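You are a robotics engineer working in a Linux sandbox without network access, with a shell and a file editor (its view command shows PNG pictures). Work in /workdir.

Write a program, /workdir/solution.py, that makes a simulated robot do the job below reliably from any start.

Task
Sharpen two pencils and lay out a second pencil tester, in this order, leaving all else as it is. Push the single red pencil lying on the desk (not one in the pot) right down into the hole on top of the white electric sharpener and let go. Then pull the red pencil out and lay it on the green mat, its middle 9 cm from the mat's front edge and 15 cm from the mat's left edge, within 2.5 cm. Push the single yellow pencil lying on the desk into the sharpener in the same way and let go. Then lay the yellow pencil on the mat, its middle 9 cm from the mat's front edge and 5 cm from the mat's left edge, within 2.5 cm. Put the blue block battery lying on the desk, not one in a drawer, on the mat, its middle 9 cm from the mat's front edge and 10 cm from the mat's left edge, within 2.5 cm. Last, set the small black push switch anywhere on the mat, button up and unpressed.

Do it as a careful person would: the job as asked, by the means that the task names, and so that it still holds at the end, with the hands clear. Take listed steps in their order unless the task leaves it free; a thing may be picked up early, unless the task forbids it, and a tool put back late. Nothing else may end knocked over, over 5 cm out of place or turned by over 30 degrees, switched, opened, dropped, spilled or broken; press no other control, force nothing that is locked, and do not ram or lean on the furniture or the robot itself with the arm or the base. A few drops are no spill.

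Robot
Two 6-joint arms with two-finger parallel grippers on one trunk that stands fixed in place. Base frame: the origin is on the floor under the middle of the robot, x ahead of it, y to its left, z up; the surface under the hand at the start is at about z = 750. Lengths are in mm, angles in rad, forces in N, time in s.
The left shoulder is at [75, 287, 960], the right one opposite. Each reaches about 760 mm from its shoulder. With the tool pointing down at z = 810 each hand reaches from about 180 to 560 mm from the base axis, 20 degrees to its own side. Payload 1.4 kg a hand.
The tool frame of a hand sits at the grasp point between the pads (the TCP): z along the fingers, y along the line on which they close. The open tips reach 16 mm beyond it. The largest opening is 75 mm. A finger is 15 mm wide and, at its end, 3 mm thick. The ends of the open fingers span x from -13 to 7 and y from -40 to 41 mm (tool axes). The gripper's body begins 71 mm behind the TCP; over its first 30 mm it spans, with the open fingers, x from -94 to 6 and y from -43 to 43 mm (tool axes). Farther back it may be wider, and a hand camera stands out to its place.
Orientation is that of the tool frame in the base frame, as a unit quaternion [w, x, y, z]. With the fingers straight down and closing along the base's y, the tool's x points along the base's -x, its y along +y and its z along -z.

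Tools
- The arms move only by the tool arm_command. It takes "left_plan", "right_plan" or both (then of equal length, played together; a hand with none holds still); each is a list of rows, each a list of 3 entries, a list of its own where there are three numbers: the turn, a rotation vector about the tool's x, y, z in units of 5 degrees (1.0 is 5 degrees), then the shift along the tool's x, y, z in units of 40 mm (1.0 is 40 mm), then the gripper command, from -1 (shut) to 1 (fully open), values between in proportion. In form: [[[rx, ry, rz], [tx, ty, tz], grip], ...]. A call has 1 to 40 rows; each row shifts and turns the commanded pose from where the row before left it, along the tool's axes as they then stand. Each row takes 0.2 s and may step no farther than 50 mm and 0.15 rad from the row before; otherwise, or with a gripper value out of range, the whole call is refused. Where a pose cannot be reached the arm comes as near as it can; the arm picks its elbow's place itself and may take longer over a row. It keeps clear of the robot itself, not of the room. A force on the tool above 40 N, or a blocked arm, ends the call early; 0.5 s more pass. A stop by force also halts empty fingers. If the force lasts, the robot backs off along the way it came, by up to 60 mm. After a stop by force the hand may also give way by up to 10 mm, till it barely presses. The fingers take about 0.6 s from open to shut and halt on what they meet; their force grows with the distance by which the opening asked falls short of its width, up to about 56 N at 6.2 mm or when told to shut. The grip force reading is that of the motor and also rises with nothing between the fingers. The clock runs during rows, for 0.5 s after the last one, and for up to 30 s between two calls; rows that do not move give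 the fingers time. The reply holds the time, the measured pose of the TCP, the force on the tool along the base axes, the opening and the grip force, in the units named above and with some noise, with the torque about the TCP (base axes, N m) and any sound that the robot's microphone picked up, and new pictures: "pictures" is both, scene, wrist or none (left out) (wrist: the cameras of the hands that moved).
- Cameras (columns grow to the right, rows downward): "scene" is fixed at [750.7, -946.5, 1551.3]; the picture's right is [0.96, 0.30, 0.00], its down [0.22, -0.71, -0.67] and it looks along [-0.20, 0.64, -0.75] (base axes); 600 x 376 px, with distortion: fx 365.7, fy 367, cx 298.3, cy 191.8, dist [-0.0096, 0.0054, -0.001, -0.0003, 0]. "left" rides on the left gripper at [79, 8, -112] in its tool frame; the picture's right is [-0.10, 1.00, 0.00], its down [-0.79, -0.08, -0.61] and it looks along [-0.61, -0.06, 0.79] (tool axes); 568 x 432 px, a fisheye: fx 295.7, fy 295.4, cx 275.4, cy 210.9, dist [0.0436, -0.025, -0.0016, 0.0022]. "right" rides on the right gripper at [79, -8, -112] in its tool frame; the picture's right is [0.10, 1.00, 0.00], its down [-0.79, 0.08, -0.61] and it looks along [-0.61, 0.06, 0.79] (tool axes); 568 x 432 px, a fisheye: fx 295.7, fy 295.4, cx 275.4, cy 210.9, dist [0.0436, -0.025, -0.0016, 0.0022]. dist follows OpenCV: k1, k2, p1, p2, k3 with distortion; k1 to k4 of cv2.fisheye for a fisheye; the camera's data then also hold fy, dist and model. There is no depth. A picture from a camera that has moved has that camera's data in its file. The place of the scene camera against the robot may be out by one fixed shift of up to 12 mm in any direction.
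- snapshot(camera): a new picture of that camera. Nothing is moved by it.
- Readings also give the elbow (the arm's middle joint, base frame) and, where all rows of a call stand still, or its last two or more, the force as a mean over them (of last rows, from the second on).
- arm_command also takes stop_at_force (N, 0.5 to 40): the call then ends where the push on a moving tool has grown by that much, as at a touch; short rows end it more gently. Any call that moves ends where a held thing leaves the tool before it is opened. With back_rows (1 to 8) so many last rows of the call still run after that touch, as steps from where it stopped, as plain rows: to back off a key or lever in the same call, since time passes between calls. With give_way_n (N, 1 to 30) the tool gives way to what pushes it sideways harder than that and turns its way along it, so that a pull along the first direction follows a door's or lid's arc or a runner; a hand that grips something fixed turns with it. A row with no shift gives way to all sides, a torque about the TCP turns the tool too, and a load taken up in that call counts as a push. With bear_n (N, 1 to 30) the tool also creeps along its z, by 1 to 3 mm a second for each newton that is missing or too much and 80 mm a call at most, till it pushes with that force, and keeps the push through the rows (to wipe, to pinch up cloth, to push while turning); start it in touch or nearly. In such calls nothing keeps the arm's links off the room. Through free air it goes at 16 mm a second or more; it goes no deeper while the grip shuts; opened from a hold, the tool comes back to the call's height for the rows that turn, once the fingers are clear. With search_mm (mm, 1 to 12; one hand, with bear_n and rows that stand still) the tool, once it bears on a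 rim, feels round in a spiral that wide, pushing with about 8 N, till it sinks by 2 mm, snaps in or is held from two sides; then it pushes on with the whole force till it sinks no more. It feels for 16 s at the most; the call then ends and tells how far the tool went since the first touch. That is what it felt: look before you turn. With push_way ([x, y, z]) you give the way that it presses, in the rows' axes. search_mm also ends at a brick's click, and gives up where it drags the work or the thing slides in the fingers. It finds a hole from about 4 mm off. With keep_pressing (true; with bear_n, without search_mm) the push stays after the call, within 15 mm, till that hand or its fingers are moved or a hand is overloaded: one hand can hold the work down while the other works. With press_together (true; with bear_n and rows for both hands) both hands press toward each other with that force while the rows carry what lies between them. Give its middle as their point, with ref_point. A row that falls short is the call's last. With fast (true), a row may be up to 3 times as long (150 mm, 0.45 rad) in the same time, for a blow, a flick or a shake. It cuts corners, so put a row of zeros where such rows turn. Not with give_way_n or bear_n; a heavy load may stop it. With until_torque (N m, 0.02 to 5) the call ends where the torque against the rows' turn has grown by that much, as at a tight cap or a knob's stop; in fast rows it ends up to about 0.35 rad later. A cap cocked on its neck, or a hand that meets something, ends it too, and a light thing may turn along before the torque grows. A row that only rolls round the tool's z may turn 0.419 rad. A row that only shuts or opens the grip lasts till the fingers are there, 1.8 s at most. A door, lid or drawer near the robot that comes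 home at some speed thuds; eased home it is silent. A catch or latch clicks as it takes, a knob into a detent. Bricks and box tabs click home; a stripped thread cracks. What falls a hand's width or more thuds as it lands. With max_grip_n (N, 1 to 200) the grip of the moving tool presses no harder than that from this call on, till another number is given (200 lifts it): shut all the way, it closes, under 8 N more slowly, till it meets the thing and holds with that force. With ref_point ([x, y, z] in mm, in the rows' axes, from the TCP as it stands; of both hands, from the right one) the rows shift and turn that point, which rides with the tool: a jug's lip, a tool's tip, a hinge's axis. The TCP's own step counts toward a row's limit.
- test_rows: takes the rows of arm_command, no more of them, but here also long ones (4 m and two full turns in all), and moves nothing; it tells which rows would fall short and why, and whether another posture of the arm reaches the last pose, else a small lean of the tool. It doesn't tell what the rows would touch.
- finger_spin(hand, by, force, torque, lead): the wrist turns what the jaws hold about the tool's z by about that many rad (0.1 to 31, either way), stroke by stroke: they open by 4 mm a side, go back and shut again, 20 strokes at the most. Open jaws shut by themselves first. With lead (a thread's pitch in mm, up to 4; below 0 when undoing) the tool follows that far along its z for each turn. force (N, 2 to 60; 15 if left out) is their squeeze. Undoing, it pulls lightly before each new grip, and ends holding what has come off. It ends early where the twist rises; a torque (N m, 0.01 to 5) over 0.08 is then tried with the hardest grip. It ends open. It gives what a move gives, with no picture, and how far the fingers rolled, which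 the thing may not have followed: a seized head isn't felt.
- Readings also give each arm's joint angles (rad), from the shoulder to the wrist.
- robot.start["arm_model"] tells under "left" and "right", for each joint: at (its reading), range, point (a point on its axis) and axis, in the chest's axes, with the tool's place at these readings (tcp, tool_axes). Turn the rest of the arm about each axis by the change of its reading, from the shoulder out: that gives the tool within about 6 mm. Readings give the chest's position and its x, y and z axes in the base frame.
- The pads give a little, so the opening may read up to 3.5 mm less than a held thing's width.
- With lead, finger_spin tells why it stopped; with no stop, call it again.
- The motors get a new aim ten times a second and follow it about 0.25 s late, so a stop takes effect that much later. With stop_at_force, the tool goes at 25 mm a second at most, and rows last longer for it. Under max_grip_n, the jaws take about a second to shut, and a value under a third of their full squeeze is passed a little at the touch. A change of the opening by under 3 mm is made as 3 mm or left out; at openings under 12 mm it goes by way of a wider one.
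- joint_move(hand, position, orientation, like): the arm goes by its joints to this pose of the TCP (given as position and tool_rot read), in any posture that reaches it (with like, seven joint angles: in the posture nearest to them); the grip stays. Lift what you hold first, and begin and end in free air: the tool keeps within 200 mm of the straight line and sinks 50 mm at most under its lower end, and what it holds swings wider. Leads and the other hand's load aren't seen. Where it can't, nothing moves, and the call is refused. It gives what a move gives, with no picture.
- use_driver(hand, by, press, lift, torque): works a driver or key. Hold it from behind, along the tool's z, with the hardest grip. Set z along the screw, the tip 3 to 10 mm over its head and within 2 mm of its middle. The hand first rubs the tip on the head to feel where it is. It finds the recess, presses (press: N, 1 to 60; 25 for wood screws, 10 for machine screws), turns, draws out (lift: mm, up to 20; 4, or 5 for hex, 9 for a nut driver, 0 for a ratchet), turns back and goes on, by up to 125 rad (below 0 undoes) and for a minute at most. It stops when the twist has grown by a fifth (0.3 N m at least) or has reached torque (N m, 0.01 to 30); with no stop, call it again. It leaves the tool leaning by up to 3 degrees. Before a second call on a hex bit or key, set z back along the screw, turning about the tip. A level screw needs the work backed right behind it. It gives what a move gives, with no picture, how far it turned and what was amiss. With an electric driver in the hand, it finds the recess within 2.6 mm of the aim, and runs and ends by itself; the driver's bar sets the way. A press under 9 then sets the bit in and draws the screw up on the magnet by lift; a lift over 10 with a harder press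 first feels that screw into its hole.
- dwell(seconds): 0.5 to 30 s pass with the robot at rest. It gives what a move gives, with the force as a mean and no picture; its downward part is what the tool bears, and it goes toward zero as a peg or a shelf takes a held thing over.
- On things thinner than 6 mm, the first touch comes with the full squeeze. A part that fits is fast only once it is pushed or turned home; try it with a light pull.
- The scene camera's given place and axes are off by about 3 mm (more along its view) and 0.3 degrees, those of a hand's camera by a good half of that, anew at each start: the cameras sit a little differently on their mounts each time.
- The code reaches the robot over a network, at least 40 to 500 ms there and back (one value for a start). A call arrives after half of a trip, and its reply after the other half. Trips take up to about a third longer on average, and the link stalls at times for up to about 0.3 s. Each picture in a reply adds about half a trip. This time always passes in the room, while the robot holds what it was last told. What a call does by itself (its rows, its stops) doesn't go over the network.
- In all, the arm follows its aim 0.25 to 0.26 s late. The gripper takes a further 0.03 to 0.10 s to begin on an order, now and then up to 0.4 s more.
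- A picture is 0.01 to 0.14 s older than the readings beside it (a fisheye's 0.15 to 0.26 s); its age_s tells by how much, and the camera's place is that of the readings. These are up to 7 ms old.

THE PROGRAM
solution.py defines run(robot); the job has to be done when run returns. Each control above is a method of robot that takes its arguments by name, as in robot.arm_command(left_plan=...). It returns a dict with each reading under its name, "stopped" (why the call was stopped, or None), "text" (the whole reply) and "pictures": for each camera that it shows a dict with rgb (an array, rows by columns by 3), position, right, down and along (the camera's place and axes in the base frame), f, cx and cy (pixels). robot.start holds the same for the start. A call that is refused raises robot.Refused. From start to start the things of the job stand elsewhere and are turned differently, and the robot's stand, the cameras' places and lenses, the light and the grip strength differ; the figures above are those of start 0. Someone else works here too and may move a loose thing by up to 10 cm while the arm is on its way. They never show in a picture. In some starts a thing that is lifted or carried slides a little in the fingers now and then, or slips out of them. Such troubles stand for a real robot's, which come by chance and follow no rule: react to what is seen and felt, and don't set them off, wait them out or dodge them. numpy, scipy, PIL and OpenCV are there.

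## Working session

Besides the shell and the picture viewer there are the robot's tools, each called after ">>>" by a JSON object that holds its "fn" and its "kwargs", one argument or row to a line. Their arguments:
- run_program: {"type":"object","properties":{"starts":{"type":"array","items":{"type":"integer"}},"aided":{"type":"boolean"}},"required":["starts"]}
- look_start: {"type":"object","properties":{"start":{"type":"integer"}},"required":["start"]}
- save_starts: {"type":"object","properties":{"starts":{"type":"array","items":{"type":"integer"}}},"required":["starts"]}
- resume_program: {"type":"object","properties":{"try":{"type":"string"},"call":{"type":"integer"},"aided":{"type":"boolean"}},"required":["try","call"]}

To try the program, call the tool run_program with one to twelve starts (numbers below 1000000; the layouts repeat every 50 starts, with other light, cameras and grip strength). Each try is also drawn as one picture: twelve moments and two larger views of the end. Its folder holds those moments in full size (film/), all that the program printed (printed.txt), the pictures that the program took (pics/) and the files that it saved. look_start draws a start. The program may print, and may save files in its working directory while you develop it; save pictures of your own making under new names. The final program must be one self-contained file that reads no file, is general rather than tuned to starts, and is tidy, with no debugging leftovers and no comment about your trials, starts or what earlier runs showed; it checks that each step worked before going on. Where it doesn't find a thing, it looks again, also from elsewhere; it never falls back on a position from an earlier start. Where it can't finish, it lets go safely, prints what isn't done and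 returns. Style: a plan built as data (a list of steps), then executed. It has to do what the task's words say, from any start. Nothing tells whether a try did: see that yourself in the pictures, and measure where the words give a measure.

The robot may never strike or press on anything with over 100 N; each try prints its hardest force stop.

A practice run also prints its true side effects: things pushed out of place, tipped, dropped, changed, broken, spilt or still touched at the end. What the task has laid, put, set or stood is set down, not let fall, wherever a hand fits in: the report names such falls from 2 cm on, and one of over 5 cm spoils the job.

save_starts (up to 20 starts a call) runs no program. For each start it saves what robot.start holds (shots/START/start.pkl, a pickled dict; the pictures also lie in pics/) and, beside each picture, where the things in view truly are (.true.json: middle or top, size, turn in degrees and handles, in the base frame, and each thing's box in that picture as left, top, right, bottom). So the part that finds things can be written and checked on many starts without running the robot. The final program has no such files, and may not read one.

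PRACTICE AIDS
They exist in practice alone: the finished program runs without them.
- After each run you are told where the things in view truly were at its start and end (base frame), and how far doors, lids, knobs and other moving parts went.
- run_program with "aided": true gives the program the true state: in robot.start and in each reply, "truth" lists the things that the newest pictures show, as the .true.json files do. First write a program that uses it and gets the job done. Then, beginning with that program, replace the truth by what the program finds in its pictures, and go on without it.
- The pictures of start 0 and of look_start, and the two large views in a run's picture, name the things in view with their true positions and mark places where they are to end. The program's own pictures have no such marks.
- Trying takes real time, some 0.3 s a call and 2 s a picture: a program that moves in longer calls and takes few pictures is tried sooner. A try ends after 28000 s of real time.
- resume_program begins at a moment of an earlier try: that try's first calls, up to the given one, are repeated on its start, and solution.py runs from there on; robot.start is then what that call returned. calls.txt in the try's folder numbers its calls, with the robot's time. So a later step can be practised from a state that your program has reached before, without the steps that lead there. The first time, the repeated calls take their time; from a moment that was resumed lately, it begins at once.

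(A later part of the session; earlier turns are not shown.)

>>> {"fn": "run_program", "kwargs": {
  "starts": [19,20,21,22,23,24,26,27,28,29],
  "aided": true
}}

```text
start 19: the program ran to its end; ended at 368 s after 177 calls; force stops 0; side effects: none; picture: runs/019_start19/film.png
truly, at the start (base frame, mm): blunt pencil middle [354.0, 11.0, 753.0], turned 0.0 degrees; sharpener hole top [540.0, 220.0, 810.0], turned -90.0 degrees; craft mat middle [716.0, -250.0, 751.0], turned -90.0 degrees; blunt pencil middle [387.0, 87.0, 753.0], turned 180.0 degrees; block battery middle [424.0, -50.0, 759.0], turned -90.0 degrees; push switch middle [260.0, -92.0, 753.0], turned -154.0 degrees; electric pencil sharpener middle [540.0, 220.0, 798.0], turned -90.0 degrees; shavings drawer middle [525.0, 220.0, 764.0], slid to 0.0 (shut 0.0, open 48.0); beech block middle [453.0, 361.0, 754.0], turned -103.0 degrees; acrylic bar middle [487.0, 344.0, 752.0], turned -88.0 degrees; steel bar middle [521.0, 368.0, 752.0], turned -96.0 degrees; copper strip middle [555.0, 350.0, 751.0], turned -81.0 degrees; glued pencil middle [677.0, -168.0, 762.0], turned 9.0 degrees; glued pencil middle [681.0, -202.0, 762.0], turned 9.0 degrees; wire middle [686.0, -180.0, 772.0]
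truly, at the end (base frame, mm): blunt pencil middle [583.0, -105.0, 756.0], turned 0.0 degrees; sharpener hole top [540.0, 220.0, 810.0], turned -90.0 degrees; craft mat middle [716.0, -250.0, 751.0], turned -90.0 degrees; blunt pencil middle [582.0, -5.0, 756.0], turned -1.0 degrees; block battery middle [586.0, -47.0, 762.0], turned -89.0 degrees; push switch middle [529.0, -148.0, 756.0], turned -45.0 degrees; beech block middle [453.0, 361.0, 754.0], turned -103.0 degrees; acrylic bar middle [487.0, 344.0, 752.0], turned -88.0 degrees; finished pencil tester middle [322.0, 600.0, 762.0], turned -90.0 degrees; glass test dish middle [495.0, 470.0, 765.0], turned -90.0 degrees; steel bar middle [521.0, 368.0, 752.0], turned -96.0 degrees; electric pencil sharpener middle [540.0, 220.0, 798.0], turned -90.0 degrees; shavings drawer middle [525.0, 220.0, 764.0], slid to 0.0 (shut 0.0, open 48.0); tape strip middle [549.0, -397.0, 754.0], its own corners [[530.0, -387.0, 754.0], [529.0, -406.0, 754.0], [568.0, -407.0, 758.0], [568.0, -388.0, 758.0]], 100% lying open; copper strip middle [555.0, 350.0, 751.0], turned -81.0 degrees; water beaker middle [490.0, 575.0, 796.0], turned -90.0 degrees
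truly, parts that move: shavings drawer slides from 0 (shut) to 48 (open) mm: 0 at the start, 0 to 0 on the way, 0 at the end; tester button slides from 0 (shut) to 2 (open) mm: -0 at the start, -0 to -0 on the way, -0 at the end; push switch button slides from 0 (shut) to 2 (open) mm: -0 at the start, -0 to -0 on the way, -0 at the end; sharpener power switch turns from -10 (shut) to 10 (open) degrees: 10 at the start, 10 to 10 on the way, 10 at the end; lamp button slides from 0 (shut) to 3 (open) mm: -0 at the start, -0 to -0 on the way, -0 at the end; middle right parts cabinet drawer slides from 0 (shut) to 125 (open) mm: 0 at the start, 0 to 0 on the way, 0 at the end; top right parts cabinet drawer slides from 0 (shut) to 125 (open) mm: 0 at the start, 0 to 0 on the way, 0 at the end

start 20: the program ran to its end; ended at 346 s after 165 calls; force stops 0; side effects: none; picture: runs/019_start20/film.png
truly, at the start (base frame, mm): blunt pencil middle [348.0, 6.0, 753.0], turned 0.0 degrees; sharpener hole top [490.0, 220.0, 810.0], turned -90.0 degrees; craft mat middle [666.0, -250.0, 751.0], turned -90.0 degrees; blunt pencil middle [312.0, 114.0, 753.0], turned 180.0 degrees; block battery middle [374.0, -50.0, 759.0], turned -90.0 degrees; push switch middle [212.0, 16.0, 753.0], turned -108.0 degrees; push switch button middle [212.0, 16.0, 759.0], slid to -0.0 (shut 0.0, open 2.0); electric pencil sharpener middle [490.0, 220.0, 798.0], turned -90.0 degrees; shavings drawer middle [475.0, 220.0, 764.0], slid to 0.0 (shut 0.0, open 48.0); beech block middle [403.0, 361.0, 754.0], turned -103.0 degrees; acrylic bar middle [437.0, 344.0, 752.0], turned -88.0 degrees; steel bar middle [471.0, 368.0, 752.0], turned -96.0 degrees; copper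 strip middle [505.0, 350.0, 751.0], turned -81.0 degrees; glued pencil middle [627.0, -168.0, 762.0], turned 9.0 degrees; wire middle [636.0, -180.0, 772.0]; glued pencil middle [631.0, -202.0, 762.0], turned 9.0 degrees
truly, at the end (base frame, mm): blunt pencil middle [532.0, -105.0, 756.0], turned -2.0 degrees; sharpener hole top [490.0, 220.0, 810.0], turned -90.0 degrees; craft mat middle [666.0, -250.0, 751.0], turned -90.0 degrees; blunt pencil middle [532.0, -3.0, 756.0], turned -1.0 degrees; block battery middle [534.0, -50.0, 762.0], turned -92.0 degrees; push switch middle [479.0, -149.0, 756.0], turned 179.0 degrees; beech block middle [403.0, 361.0, 754.0], turned -103.0 degrees; acrylic bar middle [437.0, 344.0, 752.0], turned -88.0 degrees; steel bar middle [471.0, 368.0, 752.0], turned -96.0 degrees; glass test dish middle [445.0, 470.0, 765.0], turned -90.0 degrees; electric pencil sharpener middle [490.0, 220.0, 798.0], turned -90.0 degrees; shavings drawer middle [475.0, 220.0, 764.0], slid to 0.0 (shut 0.0, open 48.0); finished pencil tester middle [272.0, 600.0, 762.0], turned -90.0 degrees; tape strip middle [499.0, -397.0, 754.0], its own corners [[480.0, -387.0, 754.0], [479.0, -406.0, 754.0], [518.0, -407.0, 758.0], [518.0, -388.0, 758.0]], 100% lying open; copper strip middle [505.0, 350.0, 751.0], turned -81.0 degrees; tape strip middle [501.0, -430.0, 754.0], its own corners [[481.0, -421.0, 754.0], [481.0, -440.0, 754.0], [520.0, -439.0, 758.0], [520.0, -420.0, 758.0]], 100% lying open
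truly, parts that move: push switch button slides from 0 (shut) to 2 (open) mm: -0 at the start, -0 to -0 on the way, -0 at the end; shavings drawer slides from 0 (shut) to 48 (open) mm: 0 at the start, 0 to 0 on the way, 0 at the end; tester button slides from 0 (shut) to 2 (open) mm: -0 at the start, -0 to -0 on the way, -0 at the end; top right parts cabinet drawer slides from 0 (shut) to 125 (open) mm: 0 at the start, 0 to 0 on the way, 0 at the end; middle right parts cabinet drawer slides from 0 (shut) to 125 (open) mm: 0 at the start, 0 to 0 on the way, 0 at the end

start 21: the program ran to its end; ended at 344 s after 182 calls; force stops 0; side effects: none; picture: runs/019_start21/film.png
truly, at the start (base frame, mm): blunt pencil middle [410.0, -4.0, 753.0], turned 0.0 degrees; sharpener hole top [540.0, 170.0, 810.0], turned -90.0 degrees; craft mat middle [716.0, -300.0, 751.0], turned -90.0 degrees; blunt pencil middle [397.0, 32.0, 753.0], turned 180.0 degrees; block battery middle [424.0, -100.0, 759.0], turned -90.0 degrees; push switch middle [262.0, -106.0, 753.0], turned -109.0 degrees; electric pencil sharpener middle [540.0, 170.0, 798.0], turned -90.0 degrees; shavings drawer middle [525.0, 170.0, 764.0], slid to 0.0 (shut 0.0, open 48.0); beech block middle [453.0, 311.0, 754.0], turned -103.0 degrees; acrylic bar middle [487.0, 294.0, 752.0], turned -88.0 degrees; steel bar middle [521.0, 318.0, 752.0], turned -96.0 degrees; copper strip middle [555.0, 300.0, 751.0], turned -81.0 degrees
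truly, at the end (base frame, mm): blunt pencil middle [580.0, -161.0, 756.0], turned 1.0 degrees; sharpener hole top [540.0, 170.0, 810.0], turned -90.0 degrees; craft mat middle [716.0, -300.0, 751.0], turned -90.0 degrees; blunt pencil middle [584.0, -56.0, 756.0], turned -2.0 degrees; block battery middle [585.0, -99.0, 762.0], turned -90.0 degrees; push switch middle [557.0, -199.0, 756.0], turned 179.0 degrees; beech block middle [453.0, 311.0, 754.0], turned -103.0 degrees; finished pencil tester middle [322.0, 550.0, 762.0], turned -90.0 degrees; acrylic bar middle [487.0, 294.0, 752.0], turned -88.0 degrees; glass test dish middle [495.0, 420.0, 765.0], turned -90.0 degrees; water beaker middle [490.0, 525.0, 796.0], turned -90.0 degrees; steel bar middle [521.0, 318.0, 752.0], turned -96.0 degrees; electric pencil sharpener middle [540.0, 170.0, 798.0], turned -90.0 degrees; copper strip middle [555.0, 300.0, 751.0], turned -81.0 degrees; shavings drawer middle [525.0, 170.0, 764.0], slid to 0.0 (shut 0.0, open 48.0); tape strip middle [549.0, -447.0, 754.0], its own corners [[530.0, -437.0, 754.0], [529.0, -456.0, 754.0], [568.0, -457.0, 758.0], [568.0, -438.0, 758.0]], 100% lying open
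truly, parts that move: shavings drawer slides from 0 (shut) to 48 (open) mm: 0 at the start, 0 to 0 on the way, 0 at the end; tester button slides from 0 (shut) to 2 (open) mm: -0 at the start, -0 to -0 on the way, -0 at the end; push switch button slides from 0 (shut) to 2 (open) mm: -0 at the start, -0 to -0 on the way, -0 at the end; top right parts cabinet drawer slides from 0 (shut) to 125 (open) mm: 0 at the start, 0 to 0 on the way, 0 at the end; middle right parts cabinet drawer slides from 0 (shut) to 125 (open) mm: 0 at the start, 0 to 0 on the way, 0 at the end

start 22: the program ran to its end; ended at 353 s after 183 calls; force stops 0; side effects: none; picture: runs/019_start22/film.png
truly, at the start (base frame, mm): blunt pencil middle [359.0, -55.0, 753.0], turned 0.0 degrees; sharpener hole top [490.0, 120.0, 810.0], turned -90.0 degrees; craft mat middle [666.0, -350.0, 751.0], turned -90.0 degrees; blunt pencil middle [341.0, -24.0, 753.0], turned 180.0 degrees; block battery middle [374.0, -150.0, 759.0], turned -90.0 degrees; push switch middle [258.0, -111.0, 753.0], turned 51.0 degrees; electric pencil sharpener middle [490.0, 120.0, 798.0], turned -90.0 degrees; shavings drawer middle [475.0, 120.0, 764.0], slid to 0.0 (shut 0.0, open 48.0); beech block middle [403.0, 261.0, 754.0], turned -103.0 degrees; acrylic bar middle [437.0, 244.0, 752.0], turned -88.0 degrees; steel bar middle [471.0, 268.0, 752.0], turned -96.0 degrees; copper strip middle [505.0, 250.0, 751.0], turned -81.0 degrees; glued pencil middle [627.0, -268.0, 762.0], turned 9.0 degrees; glass test dish middle [445.0, 370.0, 765.0], turned -90.0 degrees
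truly, at the end (base frame, mm): blunt pencil middle [534.0, -201.0, 756.0], turned 157.0 degrees; sharpener hole top [490.0, 120.0, 810.0], turned -90.0 degrees; craft mat middle [666.0, -350.0, 751.0], turned -90.0 degrees; blunt pencil middle [532.0, -107.0, 756.0], turned -3.0 degrees; block battery middle [534.0, -148.0, 762.0], turned -90.0 degrees; push switch middle [484.0, -230.0, 756.0], turned -89.0 degrees; finished pencil tester middle [272.0, 500.0, 762.0], turned -90.0 degrees; beech block middle [403.0, 261.0, 754.0], turned -103.0 degrees; glass test dish middle [445.0, 370.0, 765.0], turned -90.0 degrees; water beaker middle [440.0, 475.0, 796.0], turned -90.0 degrees; acrylic bar middle [437.0, 244.0, 752.0], turned -88.0 degrees; steel bar middle [471.0, 268.0, 752.0], turned -96.0 degrees; copper strip middle [505.0, 250.0, 751.0], turned -81.0 degrees; roll of clear tape middle [420.0, 565.0, 759.0], turned -90.0 degrees; tape strip middle [499.0, -497.0, 754.0], its own corners [[479.0, -487.0, 754.0], [479.0, -506.0, 754.0], [518.0, -507.0, 758.0], [518.0, -488.0, 758.0]], 100% lying open; electric pencil sharpener middle [490.0, 120.0, 798.0], turned -90.0 degrees
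truly, parts that move: shavings drawer slides from 0 (shut) to 48 (open) mm: 0 at the start, 0 to 0 on the way, 0 at the end; push switch button slides from 0 (shut) to 2 (open) mm: -0 at the start, -0 to -0 on the way, -0 at the end; lamp button slides from 0 (shut) to 3 (open) mm: -0 at the start, -0 to -0 on the way, -0 at the end; top right parts cabinet drawer slides from 0 (shut) to 125 (open) mm: 0 at the start, 0 to 0 on the way, 0 at the end

start 23: the program ran to its end; ended at 354 s after 174 calls; force stops 0; side effects: none; picture: runs/019_start23/film.png
truly, at the start (base frame, mm): blunt pencil middle [382.0, -80.0, 753.0], turned 0.0 degrees; sharpener hole top [540.0, 120.0, 810.0], turned -90.0 degrees; craft mat middle [716.0, -350.0, 751.0], turned -90.0 degrees; blunt pencil middle [392.0, 18.0, 753.0], turned 180.0 degrees; block battery middle [424.0, -150.0, 759.0], turned -90.0 degrees; push switch middle [302.0, -217.0, 753.0], turned -64.0 degrees; electric pencil sharpener middle [540.0, 120.0, 798.0], turned -90.0 degrees; shavings drawer middle [525.0, 120.0, 764.0], slid to 0.0 (shut 0.0, open 48.0); beech block middle [453.0, 261.0, 754.0], turned -103.0 degrees; acrylic bar middle [487.0, 244.0, 752.0], turned -88.0 degrees; steel bar middle [521.0, 268.0, 752.0], turned -96.0 degrees; copper strip middle [555.0, 250.0, 751.0], turned -81.0 degrees; release card middle [551.0, -530.0, 753.0], turned -87.0 degrees
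truly, at the end (base frame, mm): blunt pencil middle [586.0, -200.0, 756.0], turned 159.0 degrees; sharpener hole top [540.0, 120.0, 810.0], turned -90.0 degrees; craft mat middle [716.0, -350.0, 751.0], turned -90.0 degrees; blunt pencil middle [585.0, -106.0, 756.0], turned 0.0 degrees; block battery middle [584.0, -150.0, 762.0], turned -90.0 degrees; push switch middle [531.0, -228.0, 756.0], turned 1.0 degrees; finished pencil tester middle [322.0, 500.0, 762.0], turned -90.0 degrees; beech block middle [453.0, 261.0, 754.0], turned -103.0 degrees; water beaker middle [490.0, 475.0, 796.0], turned -90.0 degrees; glass test dish middle [495.0, 370.0, 765.0], turned -90.0 degrees; acrylic bar middle [487.0, 244.0, 752.0], turned -88.0 degrees; steel bar middle [521.0, 268.0, 752.0], turned -96.0 degrees; roll of clear tape middle [470.0, 565.0, 759.0], turned -90.0 degrees; copper strip middle [555.0, 250.0, 751.0], turned -81.0 degrees; electric pencil sharpener middle [540.0, 120.0, 798.0], turned -90.0 degrees; tape strip middle [549.0, -497.0, 754.0], its own corners [[529.0, -487.0, 754.0], [529.0, -506.0, 754.0], [568.0, -507.0, 758.0], [568.0, -488.0, 758.0]], 100% lying open
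truly, parts that move: shavings drawer slides from 0 (shut) to 48 (open) mm: 0 at the start, 0 to 0 on the way, 0 at the end; push switch button slides from 0 (shut) to 2 (open) mm: -0 at the start, -0 to -0 on the way, -0 at the end; top right parts cabinet drawer slides from 0 (shut) to 125 (open) mm: 0 at the start, 0 to 0 on the way, 0 at the end; sharpener power switch turns from -10 (shut) to 10 (open) degrees: 10 at the start, 10 to 10 on the way, 10 at the end; tester button slides from 0 (shut) to 2 (open) mm: -0 at the start, -0 to -0 on the way, -0 at the end; middle right parts cabinet drawer slides from 0 (shut) to 125 (open) mm: 0 at the start, 0 to 0 on the way, 0 at the end

start 24: the program ran to its end; ended at 369 s after 182 calls; force stops 0; side effects: none; picture: runs/019_start24/film.png
truly, at the start (base frame, mm): blunt pencil middle [391.0, 49.0, 753.0], turned 0.0 degrees; sharpener hole top [540.0, 220.0, 810.0], turned -90.0 degrees; craft mat middle [716.0, -250.0, 751.0], turned -90.0 degrees; blunt pencil middle [390.0, 76.0, 753.0], turned 180.0 degrees; block battery middle [424.0, -50.0, 759.0], turned -90.0 degrees; push switch middle [221.0, -144.0, 753.0], turned 176.0 degrees; push switch button middle [221.0, -144.0, 759.0], slid to -0.0 (shut 0.0, open 2.0); electric pencil sharpener middle [540.0, 220.0, 798.0], turned -90.0 degrees; shavings drawer middle [525.0, 220.0, 764.0], slid to 0.0 (shut 0.0, open 48.0); beech block middle [453.0, 361.0, 754.0], turned -103.0 degrees; acrylic bar middle [487.0, 344.0, 752.0], turned -88.0 degrees; steel bar middle [521.0, 368.0, 752.0], turned -96.0 degrees; copper strip middle [555.0, 350.0, 751.0], turned -81.0 degrees; glued pencil middle [677.0, -168.0, 762.0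], turned 9.0 degrees; glued pencil middle [681.0, -202.0, 762.0], turned 9.0 degrees
truly, at the end (base frame, mm): blunt pencil middle [584.0, -105.0, 756.0], turned -1.0 degrees; sharpener hole top [540.0, 220.0, 810.0], turned -90.0 degrees; craft mat middle [716.0, -250.0, 751.0], turned -90.0 degrees; blunt pencil middle [582.0, -2.0, 756.0], turned -1.0 degrees; block battery middle [582.0, -48.0, 762.0], turned -85.0 degrees; push switch middle [532.0, -152.0, 756.0], turned 90.0 degrees; beech block middle [453.0, 361.0, 754.0], turned -103.0 degrees; acrylic bar middle [487.0, 344.0, 752.0], turned -88.0 degrees; finished pencil tester middle [322.0, 600.0, 762.0], turned -90.0 degrees; glass test dish middle [495.0, 470.0, 765.0], turned -90.0 degrees; steel bar middle [521.0, 368.0, 752.0], turned -96.0 degrees; electric pencil sharpener middle [540.0, 220.0, 798.0], turned -90.0 degrees; shavings drawer middle [525.0, 220.0, 764.0], slid to 0.0 (shut 0.0, open 48.0); copper strip middle [555.0, 350.0, 751.0], turned -81.0 degrees; water beaker middle [490.0, 575.0, 796.0], turned -90.0 degrees; brass wool tin middle [470.0, -575.0, 766.0], turned -90.0 degrees
truly, parts that move: push switch button slides from 0 (shut) to 2 (open) mm: -0 at the start, -0 to -0 on the way, -0 at the end; shavings drawer slides from 0 (shut) to 48 (open) mm: 0 at the start, 0 to 0 on the way, 0 at the end; tester button slides from 0 (shut) to 2 (open) mm: -0 at the start, -0 to -0 on the way, -0 at the end; top right parts cabinet drawer slides from 0 (shut) to 125 (open) mm: 0 at the start, 0 to 0 on the way, 0 at the end

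start 26: the program ran to its end; ended at 308 s after 170 calls; force stops 0; side effects: none; picture: runs/019_start26/film.png
truly, at the start (base frame, mm): blunt pencil middle [330.0, -135.0, 753.0], turned 0.0 degrees; sharpener hole top [490.0, 170.0, 810.0], turned -90.0 degrees; craft mat middle [666.0, -300.0, 751.0], turned -90.0 degrees; blunt pencil middle [335.0, 18.0, 753.0], turned 180.0 degrees; block battery middle [374.0, -100.0, 759.0], turned -90.0 degrees; push switch middle [300.0, -84.0, 753.0], turned -16.0 degrees; electric pencil sharpener middle [490.0, 170.0, 798.0], turned -90.0 degrees; shavings drawer middle [475.0, 170.0, 764.0], slid to 0.0 (shut 0.0, open 48.0); release card middle [501.0, -480.0, 753.0], turned -87.0 degrees; beech block middle [403.0, 311.0, 754.0], turned -103.0 degrees; glued pencil middle [631.0, -252.0, 762.0], turned 9.0 degrees; glued pencil middle [627.0, -218.0, 762.0], turned 9.0 degrees; acrylic bar middle [437.0, 294.0, 752.0], turned -88.0 degrees; taped battery middle [644.0, -232.0, 762.0], turned -81.0 degrees; steel bar middle [471.0, 318.0, 752.0], turned -96.0 degrees; copper strip middle [505.0, 300.0, 751.0], turned -81.0 degrees
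truly, at the end (base frame, mm): blunt pencil middle [531.0, -154.0, 756.0], turned 0.0 degrees; sharpener hole top [490.0, 170.0, 810.0], turned -90.0 degrees; craft mat middle [666.0, -300.0, 751.0], turned -90.0 degrees; blunt pencil middle [534.0, -51.0, 756.0], turned 0.0 degrees; block battery middle [537.0, -96.0, 762.0], turned -89.0 degrees; push switch middle [482.0, -198.0, 756.0], turned 0.0 degrees; beech block middle [403.0, 311.0, 754.0], turned -103.0 degrees; acrylic bar middle [437.0, 294.0, 752.0], turned -88.0 degrees; glass test dish middle [445.0, 420.0, 765.0], turned -90.0 degrees; finished pencil tester middle [272.0, 550.0, 762.0], turned -90.0 degrees; steel bar middle [471.0, 318.0, 752.0], turned -96.0 degrees; water beaker middle [440.0, 525.0, 796.0], turned -90.0 degrees; electric pencil sharpener middle [490.0, 170.0, 798.0], turned -90.0 degrees; copper strip middle [505.0, 300.0, 751.0], turned -81.0 degrees; shavings drawer middle [475.0, 170.0, 764.0], slid to 0.0 (shut 0.0, open 48.0); tape strip middle [499.0, -447.0, 754.0], its own corners [[480.0, -437.0, 754.0], [479.0, -456.0, 754.0], [518.0, -457.0, 758.0], [518.0, -438.0, 758.0]], 100% lying open
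truly, parts that move: shavings drawer slides from 0 (shut) to 48 (open) mm: 0 at the start, 0 to 0 on the way, 0 at the end; tester button slides from 0 (shut) to 2 (open) mm: -0 at the start, -0 to -0 on the way, -0 at the end; push switch button slides from 0 (shut) to 2 (open) mm: -0 at the start, -0 to -0 on the way, -0 at the end; top right parts cabinet drawer slides from 0 (shut) to 125 (open) mm: 0 at the start, 0 to 0 on the way, 0 at the end; middle right parts cabinet drawer slides from 0 (shut) to 125 (open) mm: 0 at the start, 0 to 0 on the way, 0 at the end; sharpener power switch turns from -10 (shut) to 10 (open) degrees: 10 at the start, 10 to 10 on the way, 10 at the end

start 27: the program ran to its end; ended at 360 s after 181 calls; force stops 0; side effects: none; picture: runs/019_start27/film.png
truly, at the start (base frame, mm): blunt pencil middle [351.0, -59.0, 753.0], turned 0.0 degrees; sharpener hole top [490.0, 170.0, 810.0], turned -90.0 degrees; craft mat middle [666.0, -300.0, 751.0], turned -90.0 degrees; blunt pencil middle [341.0, 4.0, 753.0], turned 180.0 degrees; block battery middle [374.0, -100.0, 759.0], turned -90.0 degrees; push switch middle [225.0, -180.0, 753.0], turned -23.0 degrees; electric pencil sharpener middle [490.0, 170.0, 798.0], turned -90.0 degrees; shavings drawer middle [475.0, 170.0, 764.0], slid to 0.0 (shut 0.0, open 48.0); beech block middle [403.0, 311.0, 754.0], turned -103.0 degrees; acrylic bar middle [437.0, 294.0, 752.0], turned -88.0 degrees; glued pencil middle [627.0, -218.0, 762.0], turned 9.0 degrees; glued pencil middle [631.0, -252.0, 762.0], turned 9.0 degrees; release card middle [501.0, -480.0, 753.0], turned -87.0 degrees; taped battery middle [644.0, -232.0, 762.0], turned -81.0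 degrees; steel bar middle [471.0, 318.0, 752.0], turned -96.0 degrees; copper strip middle [505.0, 300.0, 751.0], turned -81.0 degrees
truly, at the end (base frame, mm): blunt pencil middle [536.0, -156.0, 756.0], turned -1.0 degrees; sharpener hole top [490.0, 170.0, 810.0], turned -90.0 degrees; craft mat middle [666.0, -300.0, 751.0], turned -90.0 degrees; blunt pencil middle [535.0, -55.0, 756.0], turned 0.0 degrees; block battery middle [535.0, -95.0, 762.0], turned -90.0 degrees; push switch middle [484.0, -201.0, 756.0], turned -45.0 degrees; beech block middle [403.0, 311.0, 754.0], turned -103.0 degrees; acrylic bar middle [437.0, 294.0, 752.0], turned -88.0 degrees; finished pencil tester middle [272.0, 550.0, 762.0], turned -90.0 degrees; glass test dish middle [445.0, 420.0, 765.0], turned -90.0 degrees; steel bar middle [471.0, 318.0, 752.0], turned -96.0 degrees; water beaker middle [440.0, 525.0, 796.0], turned -90.0 degrees; electric pencil sharpener middle [490.0, 170.0, 798.0], turned -90.0 degrees; copper strip middle [505.0, 300.0, 751.0], turned -81.0 degrees; tape strip middle [499.0, -447.0, 754.0], its own corners [[480.0, -437.0, 754.0], [479.0, -456.0, 754.0], [518.0, -457.0, 758.0], [518.0, -438.0, 758.0]], 100% lying open; shavings drawer middle [475.0, 170.0, 764.0], slid to 0.0 (shut 0.0, open 48.0)
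truly, parts that move: shavings drawer slides from 0 (shut) to 48 (open) mm: 0 at the start, 0 to 0 on the way, 0 at the end; push switch button slides from 0 (shut) to 2 (open) mm: -0 at the start, -0 to -0 on the way, -0 at the end; top right parts cabinet drawer slides from 0 (shut) to 125 (open) mm: 0 at the start, 0 to 0 on the way, 0 at the end; middle right parts cabinet drawer slides from 0 (shut) to 125 (open) mm: 0 at the start, 0 to 0 on the way, 0 at the end; sharpener power switch turns from -10 (shut) to 10 (open) degrees: 10 at the start, 10 to 10 on the way, 10 at the end

start 28: the program ran to its end; ended at 321 s after 178 calls; force stops 0; side effects: none; picture: runs/019_start28/film.png
truly, at the start (base frame, mm): blunt pencil middle [379.0, -39.0, 753.0], turned 0.0 degrees; sharpener hole top [540.0, 170.0, 810.0], turned -90.0 degrees; craft mat middle [716.0, -300.0, 751.0], turned -90.0 degrees; blunt pencil middle [399.0, 4.0, 753.0], turned 180.0 degrees; block battery middle [424.0, -100.0, 759.0], turned -90.0 degrees; push switch middle [371.0, -174.0, 753.0], turned -14.0 degrees; electric pencil sharpener middle [540.0, 170.0, 798.0], turned -90.0 degrees; shavings drawer middle [525.0, 170.0, 764.0], slid to 0.0 (shut 0.0, open 48.0); beech block middle [453.0, 311.0, 754.0], turned -103.0 degrees; acrylic bar middle [487.0, 294.0, 752.0], turned -88.0 degrees; steel bar middle [521.0, 318.0, 752.0], turned -96.0 degrees
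truly, at the end (base frame, mm): blunt pencil middle [586.0, -157.0, 756.0], turned 1.0 degrees; sharpener hole top [540.0, 170.0, 810.0], turned -90.0 degrees; craft mat middle [716.0, -300.0, 751.0], turned -90.0 degrees; blunt pencil middle [579.0, -50.0, 756.0], turned -1.0 degrees; block battery middle [584.0, -98.0, 762.0], turned -90.0 degrees; push switch middle [529.0, -200.0, 756.0], turned 0.0 degrees; beech block middle [453.0, 311.0, 754.0], turned -103.0 degrees; finished pencil tester middle [322.0, 550.0, 762.0], turned -90.0 degrees; acrylic bar middle [487.0, 294.0, 752.0], turned -88.0 degrees; glass test dish middle [495.0, 420.0, 765.0], turned -90.0 degrees; water beaker middle [490.0, 525.0, 796.0], turned -90.0 degrees; steel bar middle [521.0, 318.0, 752.0], turned -96.0 degrees; electric pencil sharpener middle [540.0, 170.0, 798.0], turned -90.0 degrees; copper strip middle [555.0, 300.0, 751.0], turned -81.0 degrees; shavings drawer middle [525.0, 170.0, 764.0], slid to 0.0 (shut 0.0, open 48.0); tape strip middle [549.0, -447.0, 754.0], its own corners [[529.0, -437.0, 754.0], [529.0, -456.0, 754.0], [568.0, -457.0, 758.0], [568.0, -438.0, 758.0]], 100% lying open
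truly, parts that move: shavings drawer slides from 0 (shut) to 48 (open) mm: 0 at the start, 0 to 0 on the way, 0 at the end; tester button slides from 0 (shut) to 2 (open) mm: -0 at the start, -0 to -0 on the way, -0 at the end; push switch button slides from 0 (shut) to 2 (open) mm: -0 at the start, -0 to -0 on the way, -0 at the end; middle right parts cabinet drawer slides from 0 (shut) to 125 (open) mm: 0 at the start, 0 to 0 on the way, 0 at the end; top right parts cabinet drawer slides from 0 (shut) to 125 (open) mm: 0 at the start, 0 to 0 on the way, 0 at the end; sharpener power switch turns from -10 (shut) to 10 (open) degrees: 10 at the start, 10 to 10 on the way, 10 at the end

start 29: the program ran to its end; ended at 352 s after 174 calls; force stops 0; side effects: none; picture: runs/019_start29/film.png
truly, at the start (base frame, mm): blunt pencil middle [364.0, 9.0, 753.0], turned 0.0 degrees; sharpener hole top [540.0, 220.0, 810.0], turned -90.0 degrees; craft mat middle [716.0, -250.0, 751.0], turned -90.0 degrees; blunt pencil middle [387.0, 116.0, 753.0], turned 180.0 degrees; block battery middle [424.0, -50.0, 759.0], turned -90.0 degrees; push switch middle [403.0, -129.0, 753.0], turned 14.0 degrees; electric pencil sharpener middle [540.0, 220.0, 798.0], turned -90.0 degrees; shavings drawer middle [525.0, 220.0, 764.0], slid to 0.0 (shut 0.0, open 48.0); beech block middle [453.0, 361.0, 754.0], turned -103.0 degrees; acrylic bar middle [487.0, 344.0, 752.0], turned -88.0 degrees; steel bar middle [521.0, 368.0, 752.0], turned -96.0 degrees; copper strip middle [555.0, 350.0, 751.0], turned -81.0 degrees; glued pencil middle [677.0, -168.0, 762.0], turned 9.0 degrees; wire middle [686.0, -180.0, 772.0]; glued pencil middle [681.0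, -202.0, 762.0], turned 9.0 degrees
truly, at the end (base frame, mm): blunt pencil middle [579.0, -110.0, 756.0], turned -2.0 degrees; sharpener hole top [540.0, 220.0, 810.0], turned -90.0 degrees; craft mat middle [716.0, -250.0, 751.0], turned -90.0 degrees; blunt pencil middle [581.0, -5.0, 756.0], turned 0.0 degrees; block battery middle [584.0, -48.0, 762.0], turned -90.0 degrees; push switch middle [530.0, -152.0, 756.0], turned -1.0 degrees; beech block middle [453.0, 361.0, 754.0], turned -103.0 degrees; acrylic bar middle [487.0, 344.0, 752.0], turned -88.0 degrees; finished pencil tester middle [322.0, 600.0, 762.0], turned -90.0 degrees; glass test dish middle [495.0, 470.0, 765.0], turned -90.0 degrees; steel bar middle [521.0, 368.0, 752.0], turned -96.0 degrees; electric pencil sharpener middle [540.0, 220.0, 798.0], turned -90.0 degrees; shavings drawer middle [525.0, 220.0, 764.0], slid to 0.0 (shut 0.0, open 48.0); tape strip middle [549.0, -397.0, 754.0], its own corners [[530.0, -387.0, 754.0], [529.0, -406.0, 754.0], [568.0, -407.0, 758.0], [568.0, -388.0, 758.0]], 100% lying open; brass wool tin middle [470.0, -575.0, 766.0], turned -90.0 degrees; copper strip middle [555.0, 350.0, 751.0], turned -81.0 degrees
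truly, parts that move: shavings drawer slides from 0 (shut) to 48 (open) mm: 0 at the start, 0 to 0 on the way, 0 at the end; tester button slides from 0 (shut) to 2 (open) mm: -0 at the start, -0 to -0 on the way, -0 at the end; push switch button slides from 0 (shut) to 2 (open) mm: -0 at the start, -0 to -0 on the way, -0 at the end; top right parts cabinet drawer slides from 0 (shut) to 125 (open) mm: 0 at the start, 0 to 0 on the way, 0 at the end; middle right parts cabinet drawer slides from 0 (shut) to 125 (open) mm: 0 at the start, 0 to 0 on the way, 0 at the end
```

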